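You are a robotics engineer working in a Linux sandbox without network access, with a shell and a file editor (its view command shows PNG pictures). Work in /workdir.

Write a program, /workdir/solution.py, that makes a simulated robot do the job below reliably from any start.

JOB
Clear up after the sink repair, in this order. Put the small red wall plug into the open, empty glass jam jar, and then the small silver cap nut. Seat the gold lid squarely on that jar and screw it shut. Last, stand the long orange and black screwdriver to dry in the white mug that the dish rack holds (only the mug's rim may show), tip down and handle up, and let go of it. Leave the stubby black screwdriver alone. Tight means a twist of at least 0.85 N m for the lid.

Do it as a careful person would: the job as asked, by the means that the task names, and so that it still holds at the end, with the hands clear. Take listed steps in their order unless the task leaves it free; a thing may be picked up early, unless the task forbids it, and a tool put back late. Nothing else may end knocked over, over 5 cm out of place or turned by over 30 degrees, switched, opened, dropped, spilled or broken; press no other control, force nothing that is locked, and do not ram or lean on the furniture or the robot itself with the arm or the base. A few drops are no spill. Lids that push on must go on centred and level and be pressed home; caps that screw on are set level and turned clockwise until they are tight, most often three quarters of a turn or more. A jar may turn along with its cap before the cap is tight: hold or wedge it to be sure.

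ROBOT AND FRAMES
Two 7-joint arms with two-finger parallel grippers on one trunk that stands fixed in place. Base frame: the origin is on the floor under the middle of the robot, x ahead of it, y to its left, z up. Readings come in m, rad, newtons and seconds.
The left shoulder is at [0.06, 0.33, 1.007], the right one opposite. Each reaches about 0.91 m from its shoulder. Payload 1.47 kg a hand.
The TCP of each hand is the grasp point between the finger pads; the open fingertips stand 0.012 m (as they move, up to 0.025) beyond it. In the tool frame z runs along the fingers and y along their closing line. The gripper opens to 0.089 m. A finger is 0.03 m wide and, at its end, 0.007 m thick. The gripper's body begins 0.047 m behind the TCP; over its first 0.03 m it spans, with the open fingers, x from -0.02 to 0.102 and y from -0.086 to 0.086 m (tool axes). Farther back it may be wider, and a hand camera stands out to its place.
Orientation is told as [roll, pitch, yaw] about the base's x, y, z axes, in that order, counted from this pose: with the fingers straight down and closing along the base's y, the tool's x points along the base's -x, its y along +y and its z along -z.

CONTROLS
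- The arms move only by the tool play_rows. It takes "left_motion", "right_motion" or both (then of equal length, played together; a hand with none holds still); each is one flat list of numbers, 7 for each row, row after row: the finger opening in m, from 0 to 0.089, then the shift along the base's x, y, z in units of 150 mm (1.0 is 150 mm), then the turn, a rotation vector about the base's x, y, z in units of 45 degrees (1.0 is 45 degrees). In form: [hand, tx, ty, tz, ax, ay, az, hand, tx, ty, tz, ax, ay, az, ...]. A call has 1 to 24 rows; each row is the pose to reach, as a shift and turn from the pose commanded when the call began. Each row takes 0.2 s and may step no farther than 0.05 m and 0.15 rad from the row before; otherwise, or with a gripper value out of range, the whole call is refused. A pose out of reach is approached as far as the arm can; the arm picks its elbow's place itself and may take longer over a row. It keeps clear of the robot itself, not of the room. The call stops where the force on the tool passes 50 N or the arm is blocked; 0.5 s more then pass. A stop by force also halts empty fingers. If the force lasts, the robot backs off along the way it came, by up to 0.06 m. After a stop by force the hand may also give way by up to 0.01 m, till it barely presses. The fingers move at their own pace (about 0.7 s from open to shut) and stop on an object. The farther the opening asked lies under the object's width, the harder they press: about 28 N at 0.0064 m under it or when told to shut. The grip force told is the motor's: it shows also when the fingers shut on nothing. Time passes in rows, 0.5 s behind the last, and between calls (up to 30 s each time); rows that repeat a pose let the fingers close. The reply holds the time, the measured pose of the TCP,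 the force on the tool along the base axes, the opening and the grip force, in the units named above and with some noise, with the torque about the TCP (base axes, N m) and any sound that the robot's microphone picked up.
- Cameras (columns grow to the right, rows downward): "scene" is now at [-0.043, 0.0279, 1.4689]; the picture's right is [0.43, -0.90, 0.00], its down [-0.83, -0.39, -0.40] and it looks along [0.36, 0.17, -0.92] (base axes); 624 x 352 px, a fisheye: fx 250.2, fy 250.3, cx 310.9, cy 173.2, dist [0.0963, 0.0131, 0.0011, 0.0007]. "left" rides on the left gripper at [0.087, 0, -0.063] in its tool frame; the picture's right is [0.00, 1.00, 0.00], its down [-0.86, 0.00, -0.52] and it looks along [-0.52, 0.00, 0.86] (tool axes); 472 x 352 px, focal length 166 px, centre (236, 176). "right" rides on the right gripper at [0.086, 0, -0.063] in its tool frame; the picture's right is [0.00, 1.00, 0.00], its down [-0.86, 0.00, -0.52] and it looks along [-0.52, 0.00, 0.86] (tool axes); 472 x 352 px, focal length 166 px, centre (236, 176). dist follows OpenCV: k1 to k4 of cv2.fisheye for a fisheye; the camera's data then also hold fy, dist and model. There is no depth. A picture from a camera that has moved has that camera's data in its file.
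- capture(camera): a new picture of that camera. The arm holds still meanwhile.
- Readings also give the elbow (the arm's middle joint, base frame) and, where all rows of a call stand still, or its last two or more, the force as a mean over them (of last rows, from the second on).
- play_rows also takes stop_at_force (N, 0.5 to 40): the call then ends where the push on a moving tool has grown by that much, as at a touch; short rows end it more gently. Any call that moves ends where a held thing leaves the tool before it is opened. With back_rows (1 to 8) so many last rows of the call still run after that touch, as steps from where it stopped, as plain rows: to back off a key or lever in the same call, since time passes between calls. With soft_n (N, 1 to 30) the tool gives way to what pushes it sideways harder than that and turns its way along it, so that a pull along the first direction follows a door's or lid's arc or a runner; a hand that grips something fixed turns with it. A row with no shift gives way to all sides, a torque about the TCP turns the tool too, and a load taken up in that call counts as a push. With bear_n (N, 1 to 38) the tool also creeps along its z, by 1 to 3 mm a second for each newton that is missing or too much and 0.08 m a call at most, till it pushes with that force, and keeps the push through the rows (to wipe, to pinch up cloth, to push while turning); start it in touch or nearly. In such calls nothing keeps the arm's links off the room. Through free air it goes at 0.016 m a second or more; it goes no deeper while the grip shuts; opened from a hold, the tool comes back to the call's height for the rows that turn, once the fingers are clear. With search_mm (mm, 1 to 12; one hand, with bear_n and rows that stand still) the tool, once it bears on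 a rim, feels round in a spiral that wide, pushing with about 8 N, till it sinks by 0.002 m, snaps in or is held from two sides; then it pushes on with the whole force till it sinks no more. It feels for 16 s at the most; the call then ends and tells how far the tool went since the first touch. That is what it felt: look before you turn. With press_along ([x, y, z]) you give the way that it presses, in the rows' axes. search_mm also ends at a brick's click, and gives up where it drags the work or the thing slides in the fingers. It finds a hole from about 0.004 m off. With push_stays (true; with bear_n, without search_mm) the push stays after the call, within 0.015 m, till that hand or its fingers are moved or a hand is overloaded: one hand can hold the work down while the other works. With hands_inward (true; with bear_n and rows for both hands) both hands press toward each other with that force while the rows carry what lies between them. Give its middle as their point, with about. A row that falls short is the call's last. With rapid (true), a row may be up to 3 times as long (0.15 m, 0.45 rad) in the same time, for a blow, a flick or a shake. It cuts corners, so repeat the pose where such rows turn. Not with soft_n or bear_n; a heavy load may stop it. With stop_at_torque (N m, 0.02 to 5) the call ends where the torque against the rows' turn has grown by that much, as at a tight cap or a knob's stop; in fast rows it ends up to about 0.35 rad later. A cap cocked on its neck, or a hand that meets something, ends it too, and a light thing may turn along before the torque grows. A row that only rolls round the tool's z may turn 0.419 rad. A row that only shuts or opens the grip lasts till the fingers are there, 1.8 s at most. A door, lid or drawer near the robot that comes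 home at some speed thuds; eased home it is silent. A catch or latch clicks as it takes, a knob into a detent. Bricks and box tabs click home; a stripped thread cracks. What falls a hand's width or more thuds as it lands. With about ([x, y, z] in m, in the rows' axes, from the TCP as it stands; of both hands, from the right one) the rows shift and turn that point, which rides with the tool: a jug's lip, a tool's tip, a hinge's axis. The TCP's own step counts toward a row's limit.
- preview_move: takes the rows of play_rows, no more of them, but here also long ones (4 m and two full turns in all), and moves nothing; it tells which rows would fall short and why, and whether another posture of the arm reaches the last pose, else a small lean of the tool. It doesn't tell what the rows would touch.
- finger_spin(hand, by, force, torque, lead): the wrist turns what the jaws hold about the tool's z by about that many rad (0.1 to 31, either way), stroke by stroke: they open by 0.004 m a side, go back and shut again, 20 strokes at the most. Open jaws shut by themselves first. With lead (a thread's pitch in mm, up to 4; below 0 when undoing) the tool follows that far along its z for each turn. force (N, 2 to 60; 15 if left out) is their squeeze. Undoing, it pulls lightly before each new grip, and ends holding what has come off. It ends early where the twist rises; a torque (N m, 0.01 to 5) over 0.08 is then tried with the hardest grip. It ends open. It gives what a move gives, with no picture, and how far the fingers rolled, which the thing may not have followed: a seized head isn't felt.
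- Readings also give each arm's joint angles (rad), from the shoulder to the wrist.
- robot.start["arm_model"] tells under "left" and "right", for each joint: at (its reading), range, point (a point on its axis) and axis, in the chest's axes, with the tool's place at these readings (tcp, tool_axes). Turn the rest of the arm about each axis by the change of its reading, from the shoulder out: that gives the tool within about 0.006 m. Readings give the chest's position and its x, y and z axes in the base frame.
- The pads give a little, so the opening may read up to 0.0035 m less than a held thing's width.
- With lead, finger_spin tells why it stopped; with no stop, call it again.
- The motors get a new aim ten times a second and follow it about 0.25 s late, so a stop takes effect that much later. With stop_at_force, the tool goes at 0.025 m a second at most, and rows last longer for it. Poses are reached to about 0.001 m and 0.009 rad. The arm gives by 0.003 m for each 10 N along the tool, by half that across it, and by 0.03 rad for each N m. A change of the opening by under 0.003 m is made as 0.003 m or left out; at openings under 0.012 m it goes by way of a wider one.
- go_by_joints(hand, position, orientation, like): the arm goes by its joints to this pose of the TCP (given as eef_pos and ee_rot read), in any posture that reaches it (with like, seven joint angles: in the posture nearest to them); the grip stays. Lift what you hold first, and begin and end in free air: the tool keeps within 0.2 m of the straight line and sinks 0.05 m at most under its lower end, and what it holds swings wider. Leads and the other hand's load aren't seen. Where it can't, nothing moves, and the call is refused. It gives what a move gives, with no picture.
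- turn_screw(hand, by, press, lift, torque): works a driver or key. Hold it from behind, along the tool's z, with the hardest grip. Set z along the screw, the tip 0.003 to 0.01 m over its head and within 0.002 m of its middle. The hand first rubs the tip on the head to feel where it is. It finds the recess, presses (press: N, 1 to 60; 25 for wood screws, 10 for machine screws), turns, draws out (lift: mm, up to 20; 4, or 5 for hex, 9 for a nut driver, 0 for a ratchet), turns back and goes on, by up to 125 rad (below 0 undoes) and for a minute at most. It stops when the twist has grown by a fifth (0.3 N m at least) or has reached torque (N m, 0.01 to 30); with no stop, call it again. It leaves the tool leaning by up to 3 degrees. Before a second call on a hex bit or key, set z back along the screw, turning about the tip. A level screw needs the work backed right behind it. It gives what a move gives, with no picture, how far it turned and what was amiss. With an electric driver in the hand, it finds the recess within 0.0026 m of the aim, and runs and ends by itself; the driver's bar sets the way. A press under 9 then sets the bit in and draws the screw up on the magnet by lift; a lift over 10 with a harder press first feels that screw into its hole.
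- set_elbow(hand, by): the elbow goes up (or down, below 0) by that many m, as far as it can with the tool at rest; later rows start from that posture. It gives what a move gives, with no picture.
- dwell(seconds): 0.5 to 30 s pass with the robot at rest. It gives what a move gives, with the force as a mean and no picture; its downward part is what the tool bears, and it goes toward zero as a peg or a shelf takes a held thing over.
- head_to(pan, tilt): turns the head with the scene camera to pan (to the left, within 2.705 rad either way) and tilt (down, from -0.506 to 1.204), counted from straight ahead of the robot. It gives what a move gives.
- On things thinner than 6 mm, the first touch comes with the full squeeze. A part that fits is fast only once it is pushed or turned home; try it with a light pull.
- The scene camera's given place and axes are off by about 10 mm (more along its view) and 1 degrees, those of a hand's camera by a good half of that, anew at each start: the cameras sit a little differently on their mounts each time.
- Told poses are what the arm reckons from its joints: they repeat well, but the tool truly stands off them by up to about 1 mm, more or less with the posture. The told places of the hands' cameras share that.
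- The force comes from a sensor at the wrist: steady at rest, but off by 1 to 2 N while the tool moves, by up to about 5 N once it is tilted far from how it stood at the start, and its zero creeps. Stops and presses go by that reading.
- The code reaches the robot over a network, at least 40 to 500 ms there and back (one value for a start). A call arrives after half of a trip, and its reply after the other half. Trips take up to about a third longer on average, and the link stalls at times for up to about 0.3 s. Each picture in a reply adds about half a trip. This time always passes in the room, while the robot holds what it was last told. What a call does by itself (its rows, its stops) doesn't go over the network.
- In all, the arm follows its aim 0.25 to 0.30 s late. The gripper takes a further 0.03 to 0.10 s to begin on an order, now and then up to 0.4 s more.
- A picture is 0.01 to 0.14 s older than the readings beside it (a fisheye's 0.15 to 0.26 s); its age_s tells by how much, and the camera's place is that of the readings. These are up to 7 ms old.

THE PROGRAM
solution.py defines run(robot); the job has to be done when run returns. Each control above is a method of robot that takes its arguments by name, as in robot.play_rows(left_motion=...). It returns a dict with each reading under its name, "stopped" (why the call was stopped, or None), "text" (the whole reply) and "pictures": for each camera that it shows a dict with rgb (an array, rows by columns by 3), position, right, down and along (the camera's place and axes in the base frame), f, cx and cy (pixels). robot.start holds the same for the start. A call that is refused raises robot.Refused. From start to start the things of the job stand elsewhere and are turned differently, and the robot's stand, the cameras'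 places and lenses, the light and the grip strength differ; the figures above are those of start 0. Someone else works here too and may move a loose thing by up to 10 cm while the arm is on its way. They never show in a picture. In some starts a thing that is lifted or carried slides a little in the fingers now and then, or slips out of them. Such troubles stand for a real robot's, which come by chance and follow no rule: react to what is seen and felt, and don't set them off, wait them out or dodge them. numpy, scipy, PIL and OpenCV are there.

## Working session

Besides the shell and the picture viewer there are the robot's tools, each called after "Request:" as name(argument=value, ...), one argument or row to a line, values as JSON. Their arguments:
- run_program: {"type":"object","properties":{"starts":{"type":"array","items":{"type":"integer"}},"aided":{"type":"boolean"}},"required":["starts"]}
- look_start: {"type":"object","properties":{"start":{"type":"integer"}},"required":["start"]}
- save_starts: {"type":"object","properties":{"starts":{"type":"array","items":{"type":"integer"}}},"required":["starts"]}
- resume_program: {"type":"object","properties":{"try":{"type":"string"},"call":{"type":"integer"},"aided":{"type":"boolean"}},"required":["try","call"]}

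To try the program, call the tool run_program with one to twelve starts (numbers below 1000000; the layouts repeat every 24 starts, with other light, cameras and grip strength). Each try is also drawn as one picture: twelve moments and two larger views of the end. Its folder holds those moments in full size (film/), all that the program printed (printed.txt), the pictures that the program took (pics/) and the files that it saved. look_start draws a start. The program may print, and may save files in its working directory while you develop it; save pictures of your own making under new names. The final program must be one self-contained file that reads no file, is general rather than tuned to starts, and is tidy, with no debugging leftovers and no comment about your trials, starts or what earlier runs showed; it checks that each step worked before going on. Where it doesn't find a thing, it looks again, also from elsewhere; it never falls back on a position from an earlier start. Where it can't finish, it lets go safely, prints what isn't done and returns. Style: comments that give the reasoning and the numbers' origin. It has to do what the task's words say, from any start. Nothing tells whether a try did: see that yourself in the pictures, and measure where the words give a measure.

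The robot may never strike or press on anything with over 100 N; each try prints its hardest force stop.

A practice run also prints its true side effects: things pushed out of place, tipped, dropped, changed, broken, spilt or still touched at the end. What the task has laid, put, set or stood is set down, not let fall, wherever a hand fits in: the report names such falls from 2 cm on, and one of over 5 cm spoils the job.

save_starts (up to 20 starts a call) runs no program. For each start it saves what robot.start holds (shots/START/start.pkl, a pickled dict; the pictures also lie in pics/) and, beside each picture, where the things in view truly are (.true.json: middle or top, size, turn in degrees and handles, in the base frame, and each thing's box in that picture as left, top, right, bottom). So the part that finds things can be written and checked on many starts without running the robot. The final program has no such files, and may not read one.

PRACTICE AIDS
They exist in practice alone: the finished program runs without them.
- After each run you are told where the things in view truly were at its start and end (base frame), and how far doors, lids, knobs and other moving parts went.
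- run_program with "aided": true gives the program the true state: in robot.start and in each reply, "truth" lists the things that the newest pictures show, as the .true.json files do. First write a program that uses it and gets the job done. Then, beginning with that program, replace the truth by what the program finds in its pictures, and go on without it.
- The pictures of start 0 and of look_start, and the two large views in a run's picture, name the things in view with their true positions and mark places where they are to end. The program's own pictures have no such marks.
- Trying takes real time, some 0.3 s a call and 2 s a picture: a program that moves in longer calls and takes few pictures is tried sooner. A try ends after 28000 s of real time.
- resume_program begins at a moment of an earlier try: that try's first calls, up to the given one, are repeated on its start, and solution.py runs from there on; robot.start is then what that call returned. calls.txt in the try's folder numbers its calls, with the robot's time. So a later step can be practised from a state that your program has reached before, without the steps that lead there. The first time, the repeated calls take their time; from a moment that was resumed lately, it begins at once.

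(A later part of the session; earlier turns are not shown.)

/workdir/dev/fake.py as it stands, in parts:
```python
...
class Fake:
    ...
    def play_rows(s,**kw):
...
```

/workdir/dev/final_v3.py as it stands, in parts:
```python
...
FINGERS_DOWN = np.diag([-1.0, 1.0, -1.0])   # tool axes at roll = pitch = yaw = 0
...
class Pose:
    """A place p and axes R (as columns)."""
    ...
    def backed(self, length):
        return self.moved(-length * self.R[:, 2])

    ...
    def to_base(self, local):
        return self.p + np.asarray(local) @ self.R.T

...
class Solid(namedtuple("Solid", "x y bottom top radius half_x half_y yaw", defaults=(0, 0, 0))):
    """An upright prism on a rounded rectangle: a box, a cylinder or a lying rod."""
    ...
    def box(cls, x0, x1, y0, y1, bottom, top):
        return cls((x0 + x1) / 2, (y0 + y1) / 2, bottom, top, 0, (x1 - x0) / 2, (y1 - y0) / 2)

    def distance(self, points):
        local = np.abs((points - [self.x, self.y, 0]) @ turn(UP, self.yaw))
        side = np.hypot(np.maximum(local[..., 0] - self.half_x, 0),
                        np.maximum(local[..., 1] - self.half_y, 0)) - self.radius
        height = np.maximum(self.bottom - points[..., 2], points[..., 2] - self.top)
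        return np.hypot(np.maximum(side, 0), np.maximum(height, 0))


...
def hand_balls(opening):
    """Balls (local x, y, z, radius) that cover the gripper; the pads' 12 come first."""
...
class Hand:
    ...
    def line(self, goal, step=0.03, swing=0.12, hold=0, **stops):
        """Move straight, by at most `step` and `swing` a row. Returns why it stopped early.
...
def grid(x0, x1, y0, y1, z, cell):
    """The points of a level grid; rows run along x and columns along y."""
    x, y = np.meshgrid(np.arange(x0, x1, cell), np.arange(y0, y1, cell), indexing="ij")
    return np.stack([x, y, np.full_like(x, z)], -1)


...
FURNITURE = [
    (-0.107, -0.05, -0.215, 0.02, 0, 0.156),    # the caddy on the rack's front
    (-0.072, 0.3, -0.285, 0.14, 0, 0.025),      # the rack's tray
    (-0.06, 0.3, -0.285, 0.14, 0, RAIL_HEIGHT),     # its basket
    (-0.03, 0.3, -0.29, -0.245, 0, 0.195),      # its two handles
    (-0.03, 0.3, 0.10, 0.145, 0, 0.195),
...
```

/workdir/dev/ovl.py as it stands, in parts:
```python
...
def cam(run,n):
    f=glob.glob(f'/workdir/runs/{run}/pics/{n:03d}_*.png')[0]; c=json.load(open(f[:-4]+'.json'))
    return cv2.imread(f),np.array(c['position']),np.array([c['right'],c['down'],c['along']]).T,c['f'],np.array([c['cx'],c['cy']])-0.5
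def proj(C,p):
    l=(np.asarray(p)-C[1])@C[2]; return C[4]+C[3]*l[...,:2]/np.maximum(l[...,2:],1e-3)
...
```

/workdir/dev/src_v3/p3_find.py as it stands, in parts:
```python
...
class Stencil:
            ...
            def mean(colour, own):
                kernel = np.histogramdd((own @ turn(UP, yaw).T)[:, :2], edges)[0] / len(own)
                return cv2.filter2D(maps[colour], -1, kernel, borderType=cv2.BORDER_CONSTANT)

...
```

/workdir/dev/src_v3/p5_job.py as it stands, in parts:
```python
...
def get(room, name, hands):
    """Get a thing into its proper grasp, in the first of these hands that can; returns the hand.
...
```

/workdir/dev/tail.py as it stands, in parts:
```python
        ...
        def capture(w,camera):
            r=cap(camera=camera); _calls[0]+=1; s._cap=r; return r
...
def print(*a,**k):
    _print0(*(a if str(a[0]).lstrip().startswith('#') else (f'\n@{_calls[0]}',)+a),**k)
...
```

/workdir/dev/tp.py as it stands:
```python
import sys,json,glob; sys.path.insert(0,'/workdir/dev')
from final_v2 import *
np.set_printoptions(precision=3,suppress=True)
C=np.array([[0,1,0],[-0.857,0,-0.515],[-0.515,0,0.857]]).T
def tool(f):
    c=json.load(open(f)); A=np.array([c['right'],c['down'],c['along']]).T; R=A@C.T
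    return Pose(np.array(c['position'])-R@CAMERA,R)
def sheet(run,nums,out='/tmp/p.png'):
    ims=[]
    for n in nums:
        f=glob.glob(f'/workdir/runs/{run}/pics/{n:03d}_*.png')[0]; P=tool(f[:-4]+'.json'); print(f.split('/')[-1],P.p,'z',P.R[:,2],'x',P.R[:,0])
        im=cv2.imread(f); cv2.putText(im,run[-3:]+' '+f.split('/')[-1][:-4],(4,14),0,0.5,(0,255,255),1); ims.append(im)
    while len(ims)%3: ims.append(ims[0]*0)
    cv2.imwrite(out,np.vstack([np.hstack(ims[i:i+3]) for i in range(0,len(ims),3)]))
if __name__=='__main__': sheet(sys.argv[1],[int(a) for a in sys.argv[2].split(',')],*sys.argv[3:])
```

View /tmp/o.png

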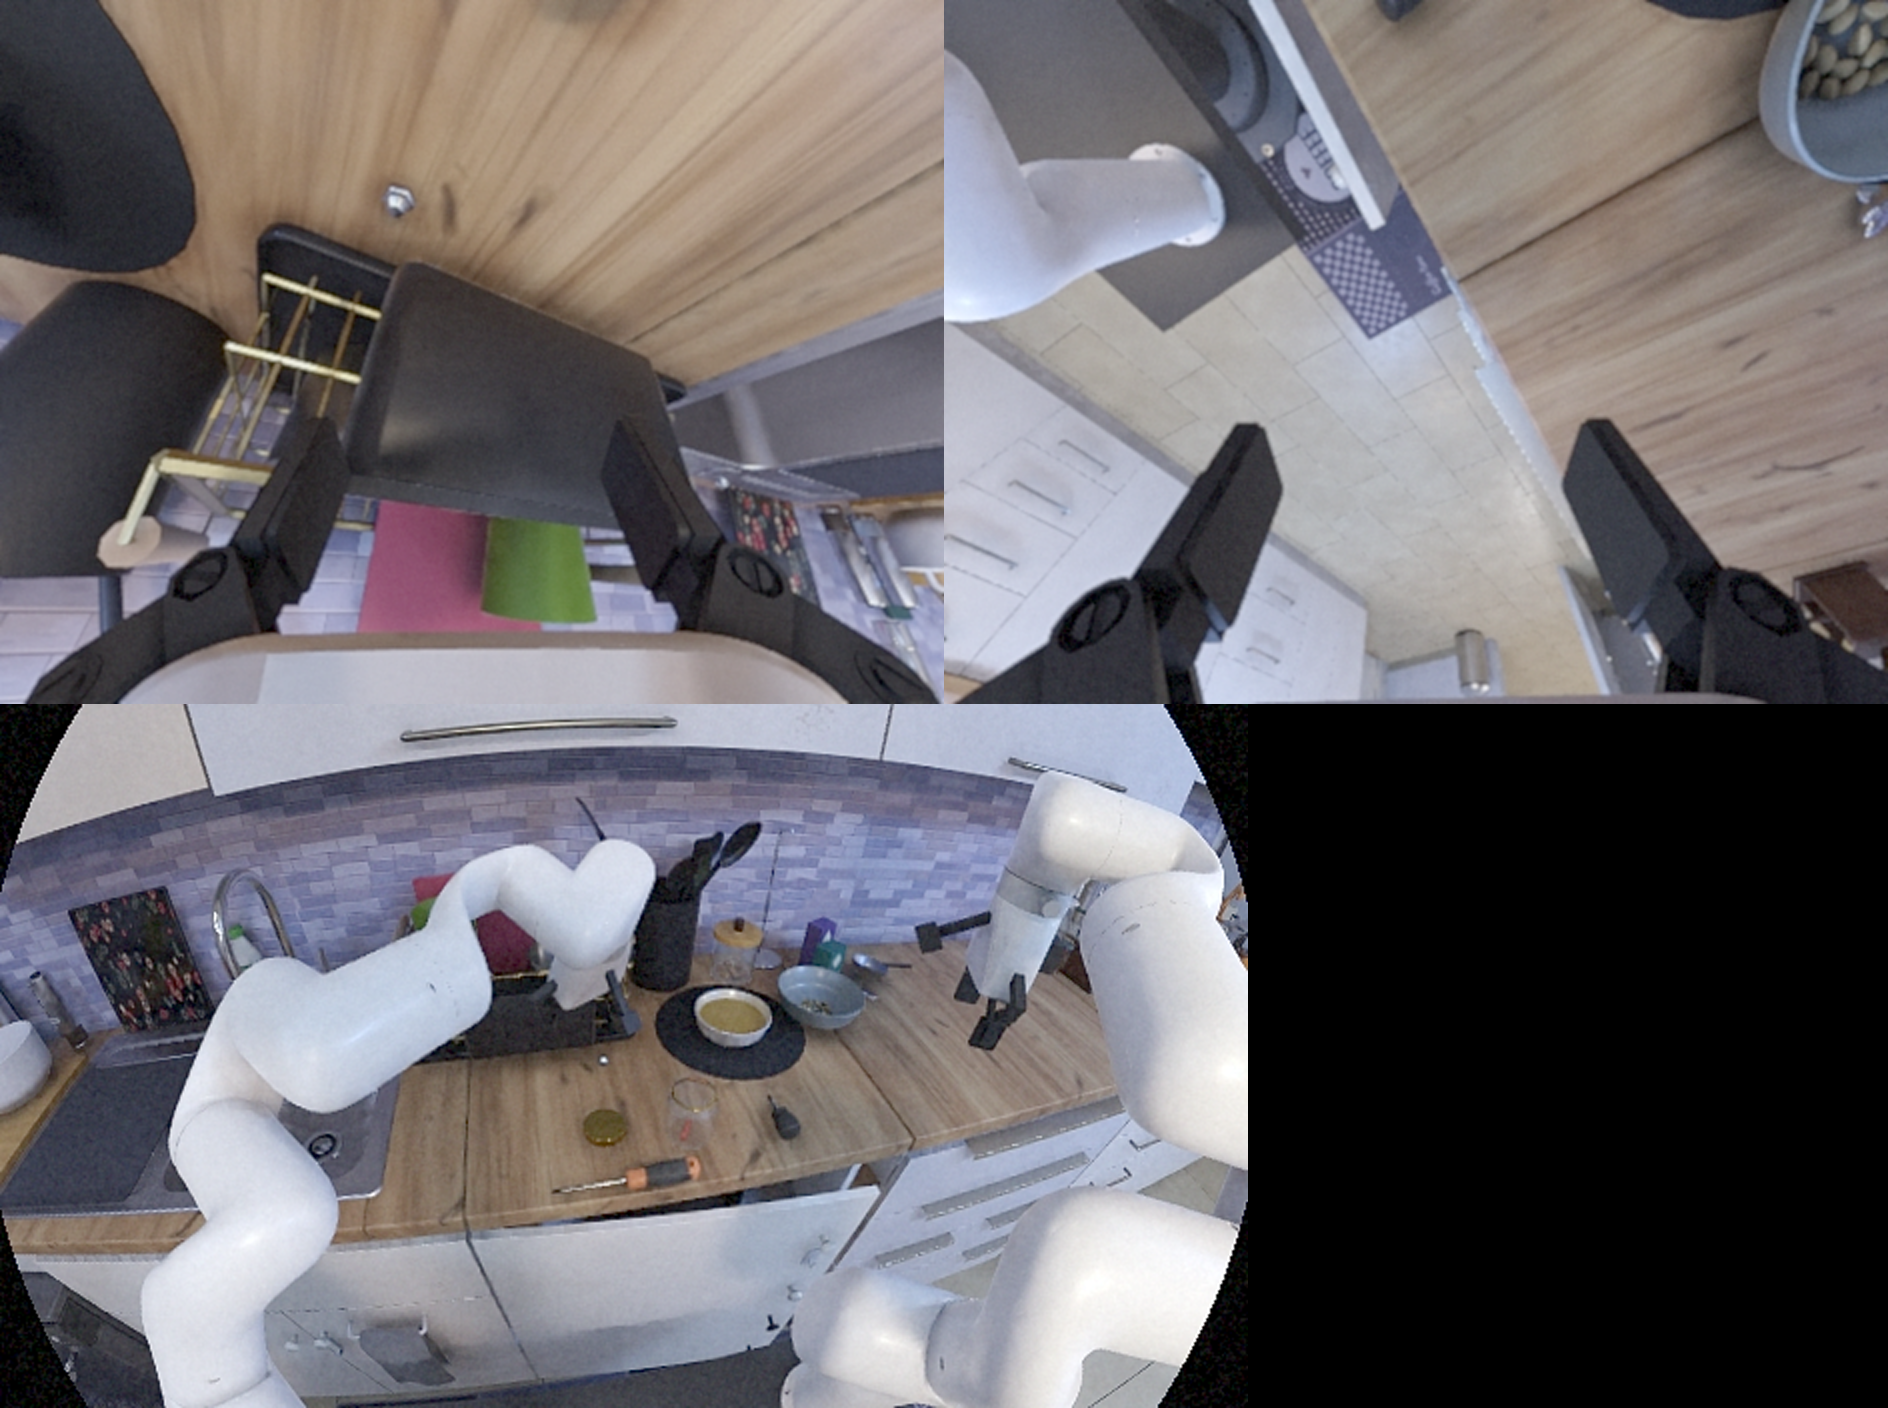

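View /workdir/runs/036_start114/film.png

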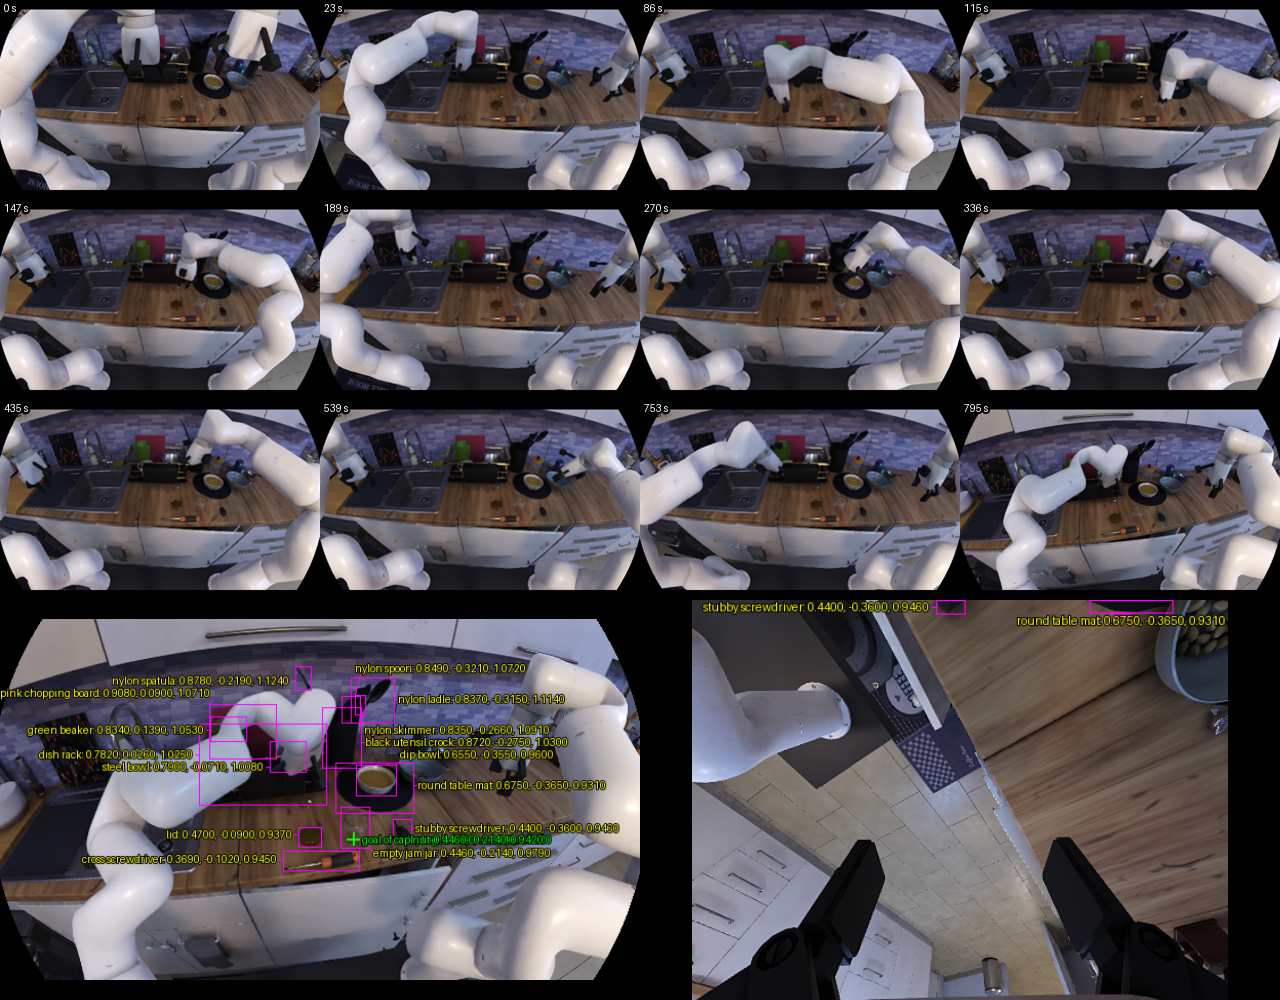

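```bash
cd /workdir; cat dev/fake.py dev/load.py; cat > /tmp/a.py <<'EOF'
import sys; sys.path.insert(0,'/workdir/dev')
from final_v3 import *
np.set_printoptions(precision=4,suppress=True)
R=Rotation.from_euler('xyz',[-0.068,-0.452,0.525]).as_matrix()@FINGERS_DOWN; P=Pose([0.5872,-0.0705,1.0871],R)
print(R)
b=hand_balls(0.089); c=P.to_base(b[:,:3]); x,y,z=0.735,0.1,0.93
for f in FURNITURE[:4]:
    g=Solid.box(*np.add(f,(x,x,y,y,z,z))).distance(c)-b[:,3]; i=np.argsort(g)[:3]; print(f,g[i],b[i],c[i]-[x,y,z],sep='\n')
EOF
python3 /tmp/a.py
```

```text
"""kinematic stand-in for the robot, to check planning offline"""
import pickle,sys,numpy as np,copy,json,glob
from scipy.spatial.transform import Rotation as Rot
class Fake:
    class Refused(Exception): pass
    def __init__(s,S,n,verbose=True):
        s.S=S; s.start=pickle.load(open(f'/workdir/shots/{n}/start.pkl','rb')); s.cur=dict(s.start); s.v=verbose; s.n=0
        chest=S.Pose(s.start['chest position'],np.transpose(s.start['chest axes']))
        s.arm={h:S.Arm(s.start['arm_model'][h],chest) for h in('left','right')}
    def set(s,h,q):
        P=s.arm[h].pose_at(np.array(q)); s.cur=dict(s.cur); s.cur[h+'_joint angles']=list(q); s.cur[h+'_eef_pos']=list(P.p)
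        s.cur[h+'_ee_rot']=list(Rot.from_matrix(P.R@s.S.FINGERS_DOWN).as_euler('xyz')); s.cur['stopped']=None; s.cur['text']=''; s.n+=1
    def go_by_joints(s,hand,position,orientation,like):
        s.set(hand,like)
        if s.v: print('go',hand,np.round(position,3),np.round(like,2))
        return s.cur
    def play_rows(s,**kw):
        for h in('left','right'):
            if h+'_motion' in kw:
                rows=np.reshape(kw[h+'_motion'],(-1,7)); q=np.array(s.cur[h+'_joint angles']); P=s.arm[h].pose_at(q)
                for r in rows:
                    G=s.S.Pose(P.p+r[1:4]*0.15,Rot.from_rotvec(r[4:]*np.pi/4).as_matrix()@P.R)
                    q=s.arm[h].solve([G],[q],8)[0][0]
                s.set(h,q); s.cur[h+'_grip_width']=rows[-1,0]
        return s.cur
    def capture(s,camera): return {'pictures':{camera:None},'truth':[{'name':'mug','centre':[0.737,0.214,1.0]}]}
if __name__=='__main__':
    sys.path.insert(0,'/workdir'); import solution as S,os
    os.chdir('/tmp'); S.run(Fake(S,int(sys.argv[1])))
import sys,pickle,glob,numpy as np,cv2,types,os
sys.path.insert(0,'/workdir/dev'); from mont import mont
np.set_printoptions(precision=3,suppress=True,linewidth=200)
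def lib(parts=('p0_head','p1_motion','p2_view','p3_find')):
    S=types.ModuleType('S')
    for p in parts:
        f=f'/workdir/dev/src/{p}.py'
        if os.path.exists(f): exec(compile(open(f).read(),f,'exec'),S.__dict__)
    return S
S=lib()
def view(l,mount=np.zeros(6),top=0.93):
    b=S.hand_balls(l[6]); P=S.Pose(l[4],l[5])
    v=S.View(l[2],mount,top,(P.to_base(b[:,:3]),b[:,3])); v.rgb=l[2]['rgb']; v.tag=l[0]; v.hand=l[1]; v.truth={t['name']:t for t in (l[3] or [])}
    return v
def survey(d):
    L=pickle.load(open(d+'/log.pkl','rb')); C=pickle.load(open(d+'/cal.pkl','rb'))
    V=[view(l,C[l[1]][0]) for l in L]; T={}
    for v in V: T.update(v.truth)
    return V,T
SUR=sorted(d[:-8] for d in glob.glob('/workdir/runs/01[01]_start*/log.pkl'))
[[-0.7784 -0.4744  0.4111]
 [-0.4509  0.8782  0.1596]
 [-0.4368 -0.0611 -0.8975]]
(-0.107, -0.05, -0.215, 0.02, 0, 0.156)
[0.0022 0.0125 0.0191]
[[-0.011  -0.0485  0.008   0.004 ]
 [-0.011  -0.0485 -0.004   0.004 ]
 [ 0.011  -0.0485  0.008   0.004 ]]
[[-0.1129 -0.2069  0.1577]
 [-0.1179 -0.2088  0.1685]
 [-0.1301 -0.2168  0.1481]]
(-0.072, 0.3, -0.285, 0.14, 0, 0.025)
[0.1321 0.1349 0.1439]
[[ 0.011  -0.0485  0.008   0.004 ]
 [-0.011  -0.0485  0.008   0.004 ]
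 [ 0.011  -0.0485 -0.004   0.004 ]]
[[-0.1301 -0.2168  0.1481]
 [-0.1129 -0.2069  0.1577]
 [-0.135  -0.2187  0.1588]]
(-0.06, 0.3, -0.285, 0.14, 0, 0.158)
[0.0489 0.0548 0.0623]
[[-0.011  -0.0485  0.008   0.004 ]
 [-0.011  -0.0485 -0.004   0.004 ]
 [-0.011  -0.0485 -0.016   0.004 ]]
[[-0.1129 -0.2069  0.1577]
 [-0.1179 -0.2088  0.1685]
 [-0.1228 -0.2107  0.1792]]
(-0.03, 0.3, -0.29, -0.245, 0, 0.195)
[0.0873 0.0909 0.091 ]
[[-0.011  -0.0485  0.008   0.004 ]
 [-0.006  -0.0705 -0.049   0.01  ]
 [-0.011  -0.0485 -0.004   0.004 ]]
[[-0.1129 -0.2069  0.1577]
 [-0.1298 -0.2375  0.208 ]
 [-0.1179 -0.2088  0.1685]]
```

```bash
cd /workdir; sed -n 36,75p runs/035_start107/calls.txt | tr '\n' ';'; echo; ls runs/035_start107/pics | grep png | head -30 | tr '\n' ' '; python3 - <<'EOF'
import sys; sys.path.insert(0,'/workdir/dev')
from tp import *
fs=sorted(glob.glob('/workdir/runs/035_start107/pics/*t.json'))
for f in fs[14:28]:
    P=tool(f); print(f[-14:],P.p-[0.785,0.15,0.93],'z',P.R[:,2],'x',P.R[:,0])
EOF
```

```text
36 82.9 s play_rows;37 83.1 s capture;38 85.0 s play_rows;39 89.1 s play_rows;40 90.8 s play_rows;41 92.2 s go_by_joints;42 93.1 s play_rows;43 93.3 s capture;44 95.5 s go_by_joints;45 96.4 s play_rows;46 96.6 s capture;47 98.4 s play_rows;48 102.4 s play_rows;49 104.4 s play_rows;50 105.3 s play_rows;51 106.4 s play_rows;52 108.5 s play_rows;53 111.4 s go_by_joints;54 113.3 s go_by_joints;55 113.5 s capture;56 115.2 s play_rows;57 119.1 s play_rows;58 119.3 s capture;59 120.6 s play_rows;60 121.7 s play_rows;61 124.0 s play_rows;62 126.2 s go_by_joints;63 127.7 s play_rows;64 127.9 s capture;65 132.0 s go_by_joints;66 133.2 s go_by_joints;67 137.6 s go_by_joints;68 139.5 s go_by_joints;69 141.7 s play_rows;70 141.9 s capture;71 145.1 s play_rows;72 149.0 s play_rows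;73 151.2 s play_rows;74 152.2 s play_rows;75 153.6 s play_rows;
000_left.png 000_right.png 000_scene.png 003_left.png 006_left.png 008_left.png 011_left.png 013_left.png 017_left.png 021_left.png 023_left.png 027_right.png 029_right.png 031_right.png 034_right.png 036_right.png 038_right.png 045_left.png 052_left.png 056_left.png 068_left.png 072_left.png 079_left.png 087_right.png 097_right.png 100_right.png 107_right.png 112_right.png 121_right.png 130_right.png 036_right.json [-0.296 -0.351  0.229] z [ 0.434 -0.022 -0.901] x [ 0.899 -0.054  0.434]
038_right.json [-0.296 -0.309  0.209] z [ 0.029 -0.093 -0.995] x [ 0.308 -0.946  0.098]
/045_left.json [-0.163 -0.07   0.111] z [ 0.125  0.081 -0.989] x [-0.834 -0.53  -0.149]
/052_left.json [-0.168 -0.059  0.113] z [ 0.181 -0.01  -0.983] x [-0.862 -0.483 -0.154]
/056_left.json [-0.161 -0.07   0.112] z [ 0.116  0.098 -0.988] x [-0.778 -0.61  -0.151]
/068_left.json [-0.31  -0.341  0.188] z [ 0.099 -0.171 -0.98 ] x [ 0.491 -0.848  0.198]
/072_left.json [-0.3   -0.357  0.089] z [ 0.097 -0.168 -0.981] x [ 0.491 -0.849  0.194]
/079_left.json [-0.324 -0.316  0.143] z [ 0.237 -0.412 -0.88 ] x [ 0.439 -0.762  0.475]
087_right.json [-0.32  -0.223  0.111] z [-0.002  0.003 -1.   ] x [ 0.867  0.498 -0.001]
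097_right.json [-0.302 -0.358  0.194] z [-0.005  0.005 -1.   ] x [ 1.    -0.    -0.005]
100_right.json [-0.301 -0.358  0.093] z [-0.004  0.006 -1.   ] x [ 1.    -0.006 -0.004]
107_right.json [-0.348 -0.358  0.142] z [ 0.478 -0.    -0.878] x [ 0.878 -0.001  0.478]
112_right.json [-0.267 -0.19   0.106] z [-0.001  0.004 -1.   ] x [ 1.     0.001 -0.001]
121_right.json [-0.355 -0.326  0.17 ] z [ 0.003 -0.005 -1.   ] x [ 0.866 -0.499  0.005]
```

```bash
cd /workdir; cat > /tmp/a.py <<'EOF'
import sys; sys.path.insert(0,'/workdir/dev')
from ovl import *
import final_v3 as S
from tp import tool
ims=[]
for n in (45,52,56):
    C=cam('035_start107',n); P=tool(glob.glob(f'/workdir/runs/035_start107/pics/{n:03d}_*.json')[0])
    pts=S.grid(0.785-0.15-0.05,0.785-0.15+0.05,0.15-0.063-0.05,0.15-0.063+0.05,0.934,0.0002)
    u=np.float32(proj(C,pts)); im=cv2.remap(C[0],u[...,0],u[...,1],cv2.INTER_CUBIC)
    G=P.backed(-0.085)
    for s in(-1,1):
        q=G.to_base([(a,s*b,0.025) for a,b in((-.015,.01),(.015,.01),(.015,.017),(-.015,.017))])
        cv2.polylines(im,[np.int32((q[:,1::-1]-pts[0,0,1::-1])/0.0002)],True,(0,255,255),1)
    ims.append(im[::-1,::-1])
    b=S.hand_balls(0.02); c=G.to_base(b[:,:3]); g=S.Solid.box(*np.add(S.FURNITURE[0],(.785,.785,.15,.15,.93,.93))).distance(c)-b[:,3]; i=np.argsort(g)[:3]
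    print(n,np.round(g[i],4),b[i],np.round(c[i]-[.785,.15,.93],3))
cv2.imwrite('/tmp/o.png',np.hstack(ims))
EOF
python3 /tmp/a.py
```

```text
45 [0.003 0.005 0.008] [[-0.045 -0.006 -0.091  0.013]
 [-0.045 -0.006 -0.103  0.013]
 [-0.006 -0.052 -0.051  0.011]] [[-0.123 -0.052  0.124]
 [-0.125 -0.053  0.136]
 [-0.126 -0.108  0.079]]
52 [0.008 0.01  0.013] [[-0.045 -0.006 -0.091  0.013]
 [-0.045 -0.006 -0.103  0.013]
 [-0.045  0.006 -0.091  0.013]] [[-0.128 -0.043  0.126]
 [-0.13  -0.043  0.138]
 [-0.133 -0.032  0.125]]
56 [0.003 0.003 0.005] [[-0.006 -0.052 -0.051  0.011]
 [-0.045 -0.006 -0.091  0.013]
 [-0.045 -0.006 -0.103  0.013]] [[-0.121 -0.104  0.079]
 [-0.123 -0.048  0.125]
 [-0.125 -0.049  0.136]]
```

View /tmp/o.png

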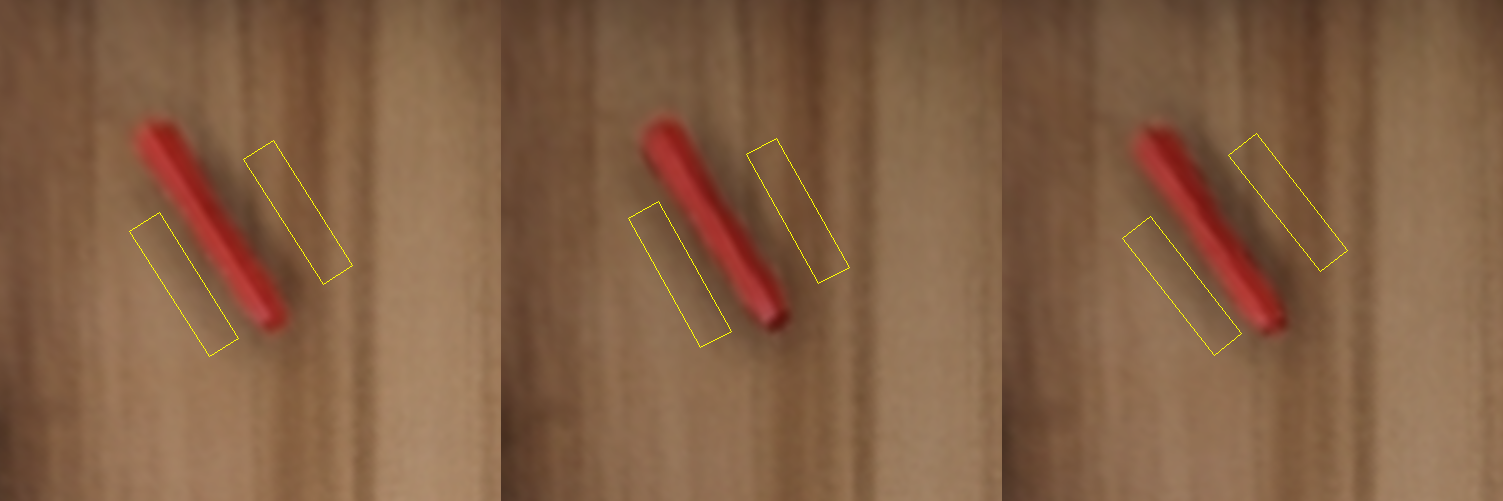

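```bash
cd /workdir; sed -n 86,116p runs/035_start107/calls.txt | tr '\n' ';'; ls runs/035_start107/pics | grep png | sed -n 26,34p | tr '\n' ' '
```

```text
86 172.4 s play_rows;87 172.6 s capture;88 175.4 s go_by_joints;89 177.2 s go_by_joints;90 178.6 s play_rows;91 178.8 s capture;92 180.6 s play_rows;93 184.8 s play_rows;94 187.1 s play_rows;95 188.0 s play_rows;96 189.8 s play_rows;97 191.7 s play_rows;98 193.7 s go_by_joints;99 193.9 s capture;100 195.6 s play_rows;101 197.1 s play_rows;102 198.0 s play_rows;103 203.5 s play_rows;104 205.2 s play_rows;105 206.9 s go_by_joints;106 207.0 s capture;107 209.2 s go_by_joints;108 209.4 s capture;109 211.8 s go_by_joints;110 212.0 s capture;111 214.6 s go_by_joints;112 214.8 s capture;113 218.8 s go_by_joints;114 219.0 s capture;115 222.8 s go_by_joints;116 223.0 s capture;100_right.png 107_right.png 112_right.png 121_right.png 130_right.png 132_right.png 134_right.png 136_right.png 139_right.png 
```

```bash
cd /workdir; cat > solution.py <<'EOF'
import numpy as np
def run(robot):
    def show(r, tag):
        print(tag, r["right_eef_pos"], r["right_ee_rot"], r["right_force"], r["right_moment"], r["right_grip_width"], r.get("stopped"))
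    show(robot.start, "start")
    robot.capture(camera="right")
    def go(dz, n=1, hold=3, **kw):
        rows = [[0, 0, 0, dz * k / n / 0.15, 0, 0, 0] for k in range(1, n + 1)]
        rows += rows[-1:] * hold
        return robot.play_rows(right_motion=np.ravel(rows).tolist(), **kw)
    show(go(0), "hold")
    robot.capture(camera="right")
    for k in range(14):
        show(go(0.002), "up")
    robot.capture(camera="right")
EOF
```

```text
(no output)
```

Request:
resume_program(
  try="035_start107",
  call=103,
)

```text
start 107: the program ran to its end; ended at 226 s after 18 calls; force stops 0; side effects: jam jar was pushed out of place; jam jar/cap is still touched; picture: runs/037_start107/film.png
truly, at the start (base frame, m): empty jam jar middle [0.484, -0.208, 0.979], turned -57.0 degrees; cap nut middle [0.465, -0.072, 0.938], turned 91.0 degrees; cross screwdriver middle [0.504, 0.138, 0.945], turned -1.0 degrees; lid middle [0.52, -0.04, 0.937], turned 0.0 degrees; stubby screwdriver middle [0.49, -0.31, 0.946], turned 0.0 degrees
truly, at the end (base frame, m): wall plug middle [0.473, -0.213, 0.966], turned -162.0 degrees; empty jam jar middle [0.483, -0.207, 1.007], turned -57.0 degrees; cap nut middle [0.501, -0.195, 0.969], turned 128.0 degrees; cross screwdriver middle [0.504, 0.138, 0.945], turned -1.0 degrees; lid middle [0.483, -0.207, 1.053], turned -30.0 degrees; stubby screwdriver middle [0.49, -0.31, 0.946], turned 0.0 degrees; dip bowl middle [0.705, -0.305, 0.96], turned 0.0 degrees; round table mat middle [0.725, -0.315, 0.931], turned 0.0 degrees; nylon skimmer middle [0.885, -0.216, 1.091], turned -74.0 degrees; frying pan middle [0.61, -0.1, 0.703], turned 60.0 degrees; grey bowl middle [0.735, -0.503, 0.962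], turned 0.0 degrees; steel bowl middle [0.84, -0.02, 1.008], turned 0.0 degrees; nylon ladle middle [0.887, -0.265, 1.114], turned -55.0 degrees; nylon spoon middle [0.899, -0.271, 1.072], turned -54.0 degrees; black utensil crock middle [0.922, -0.225, 1.03], turned 0.0 degrees; dish rack middle [0.832, 0.077, 1.025], turned 0.0 degrees
truly, parts that move: glass wall cupboard flap turns from 0 (shut) to 85 (open) degrees: 0 at the start, 0 to 0 on the way, 0 at the end; sink tap spout turns from 0 (shut) to 60 (open) degrees: 0 at the start, 0 to 0 on the way, 0 at the end
start [0.4846, -0.2074, 1.035] [0.004, 0.0, 2.623] [-0.5, -0.4, -0.3] [-0.01, 0.0, 0.0] 0.064 None
hold [0.4847, -0.2073, 1.035] [0.004, 0.002, 2.625] [-0.5, -0.5, -0.6] [-0.02, -0.04, 0.0] 0.064 None
up [0.4843, -0.2075, 1.0365] [0.002, 0.0, 2.625] [-0.3, -0.4, -1.8] [0.05, -0.04, 0.01] 0.064 None
up [0.4841, -0.2075, 1.0386] [0.002, 0.0, 2.625] [-0.3, -0.5, -1.9] [0.08, -0.05, 0.01] 0.064 None
up [0.4839, -0.2077, 1.0406] [0.002, 0.0, 2.625] [0.2, -0.2, -1.9] [0.02, 0.03, 0.0] 0.064 None
up [0.4844, -0.2077, 1.0426] [0.002, 0.0, 2.625] [0.1, -0.1, -1.6] [0.02, 0.02, 0.0] 0.064 None
up [0.4845, -0.2078, 1.0447] [0.002, 0.002, 2.625] [0.4, -0.6, -1.7] [0.08, 0.06, 0.01] 0.064 None
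up [0.4843, -0.2078, 1.047] [0.002, 0.0, 2.625] [-0.1, -0.4, -1.9] [0.05, -0.02, 0.01] 0.064 None
up [0.4843, -0.2081, 1.048] [0.002, 0.0, 2.625] [-0.1, -0.5, -1.5] [0.07, -0.01, 0.01] 0.064 None
up [0.484, -0.2068, 1.0508] [0.002, 0.0, 2.625] [0.2, -0.4, -1.7] [0.05, 0.02, 0.01] 0.064 None
up [0.4841, -0.2071, 1.0523] [0.002, 0.0, 2.625] [0.2, -0.1, -1.9] [0.01, 0.03, 0.01] 0.064 None
up [0.4842, -0.207, 1.0547] [0.002, 0.0, 2.625] [0.0, -0.3, -1.8] [0.04, 0.0, 0.01] 0.064 None
up [0.4841, -0.2072, 1.0564] [0.002, 0.002, 2.625] [0.1, -0.2, -1.7] [0.02, 0.01, 0.01] 0.064 None
up [0.484, -0.2072, 1.0586] [0.002, 0.0, 2.625] [0.5, -0.7, -1.7] [0.1, 0.07, 0.01] 0.064 None
up [0.484, -0.2075, 1.0603] [0.002, 0.0, 2.625] [0.3, -0.2, -1.6] [0.02, 0.04, 0.0] 0.064 None
up [0.484, -0.2076, 1.0624] [0.002, 0.0, 2.625] [0.0, -0.2, -1.8] [0.02, 0.0, 0.0] 0.064 None
```

```bash
cd /workdir; cp dev/final_v3.py solution.py; ls runs/037_start107/pics; python3 - <<'EOF'
import cv2,glob,numpy as np
fs=['/workdir/runs/035_start107/pics/121_right.png']+sorted(glob.glob('/workdir/runs/037_start107/pics/*.png'))
# a normal one for comparison
fs+= [f for f in sorted(glob.glob('/workdir/runs/030_start107/pics/*_right.png'))][-0:0]
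ims=[]
for f in fs:
    im=cv2.imread(f)[140:320,130:340]; im=cv2.resize(im,None,fx=4,fy=4,interpolation=cv2.INTER_CUBIC)
    for y in range(0,720,80): cv2.line(im,(0,y),(840,y),(255,255,0),1)
    cv2.putText(im,f[14:],(4,20),0,0.6,(0,0,255),2); ims.append(im)
while len(ims)%2: ims.append(ims[0]*0)
cv2.imwrite('/tmp/o.png',np.vstack([np.hstack(ims[i:i+2]) for i in range(0,len(ims),2)]))
EOF
```

```text
127_right.json
127_right.png
129_right.json
129_right.png
146_right.json
146_right.png
```

View /tmp/o.png

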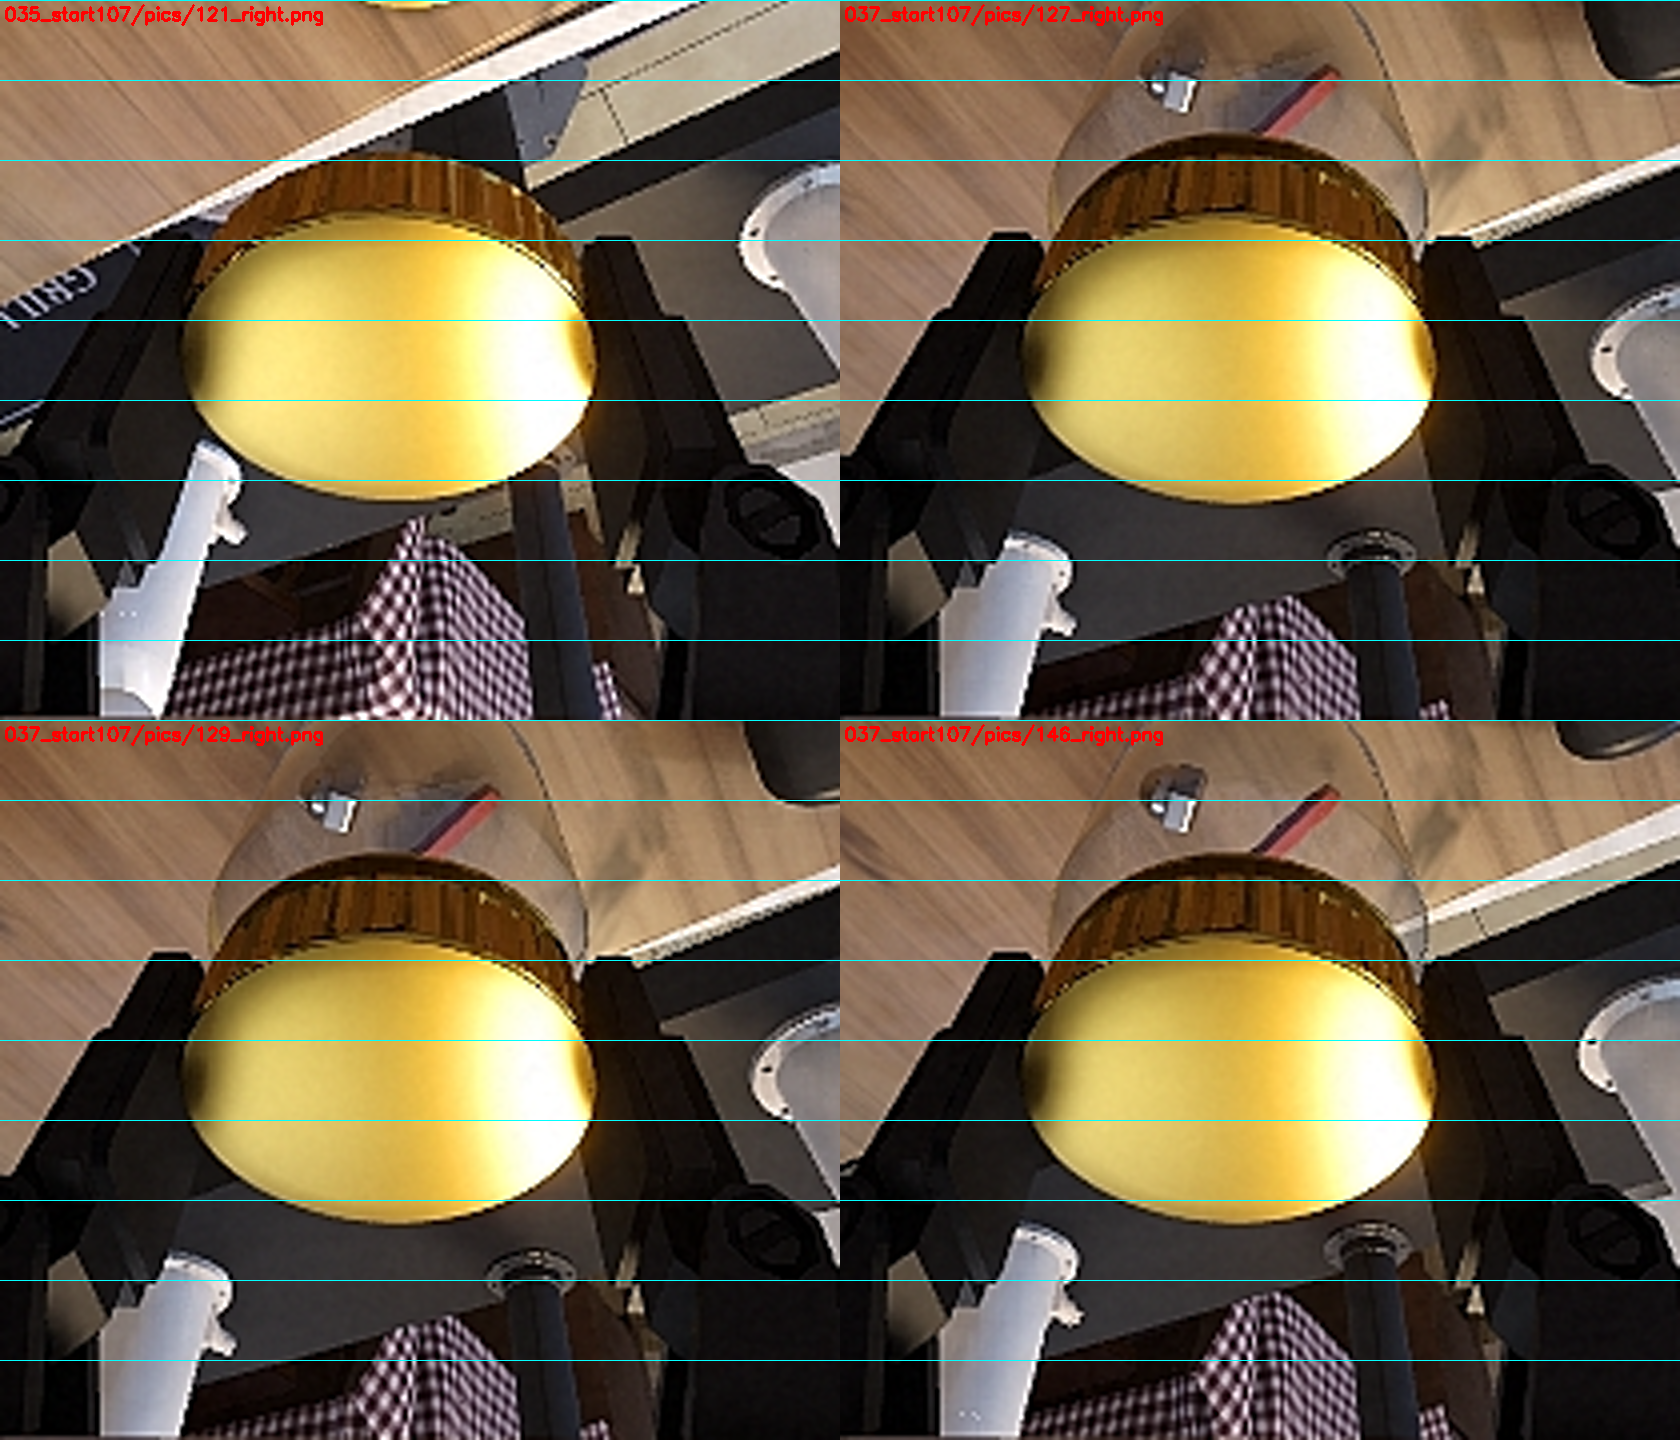

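```bash
cd /workdir; python3 - <<'EOF'
import cv2,glob,numpy as np,sys
sys.path.insert(0,'/workdir/dev')
from tp import tool
ims=[]
for run in ['035_start107','030_start107','030_start100','030_start101','030_start103','034_start112','034_start113','034_start115','034_start118']:
    for f in sorted(glob.glob(f'/workdir/runs/{run}/pics/*t.png')):
        im=cv2.imread(f); c=im[215:245,215:250].reshape(-1,3).mean(0)
        if c[2]>c[0]*1.6 and c[1]>c[0]*1.4 and c[1]>0.75*c[2] and abs(tool(f[:-4]+'.json').p[2]-1.1)<0.004:
            im=cv2.resize(im[160:290,140:330],None,fx=3.3,fy=3.3,interpolation=cv2.INTER_CUBIC); im=np.uint8(255*(im/255)**0.6)
            cv2.putText(im,f[14:],(4,20),0,0.6,(0,0,255),2); ims.append(im); print(f,tool(f[:-4]+'.json').p); break
while len(ims)%3: ims.append(ims[0]*0)
cv2.imwrite('/tmp/o.png',np.vstack([np.hstack(ims[i:i+3]) for i in range(0,len(ims),3)]))
EOF
```

```text
/workdir/runs/035_start107/pics/121_right.png [ 0.43  -0.176  1.1  ]
/workdir/runs/030_start107/pics/144_right.png [ 0.43  -0.239  1.099]
/workdir/runs/030_start103/pics/103_right.png [ 0.563 -0.26   1.099]
/workdir/runs/034_start112/pics/104_right.png [ 0.428 -0.202  1.099]
/workdir/runs/034_start113/pics/109_right.png [ 0.498 -0.207  1.099]
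/workdir/runs/034_start115/pics/128_right.png [ 0.494 -0.18   1.101]
/workdir/runs/034_start118/pics/145_right.png [ 0.434 -0.174  1.099]
```

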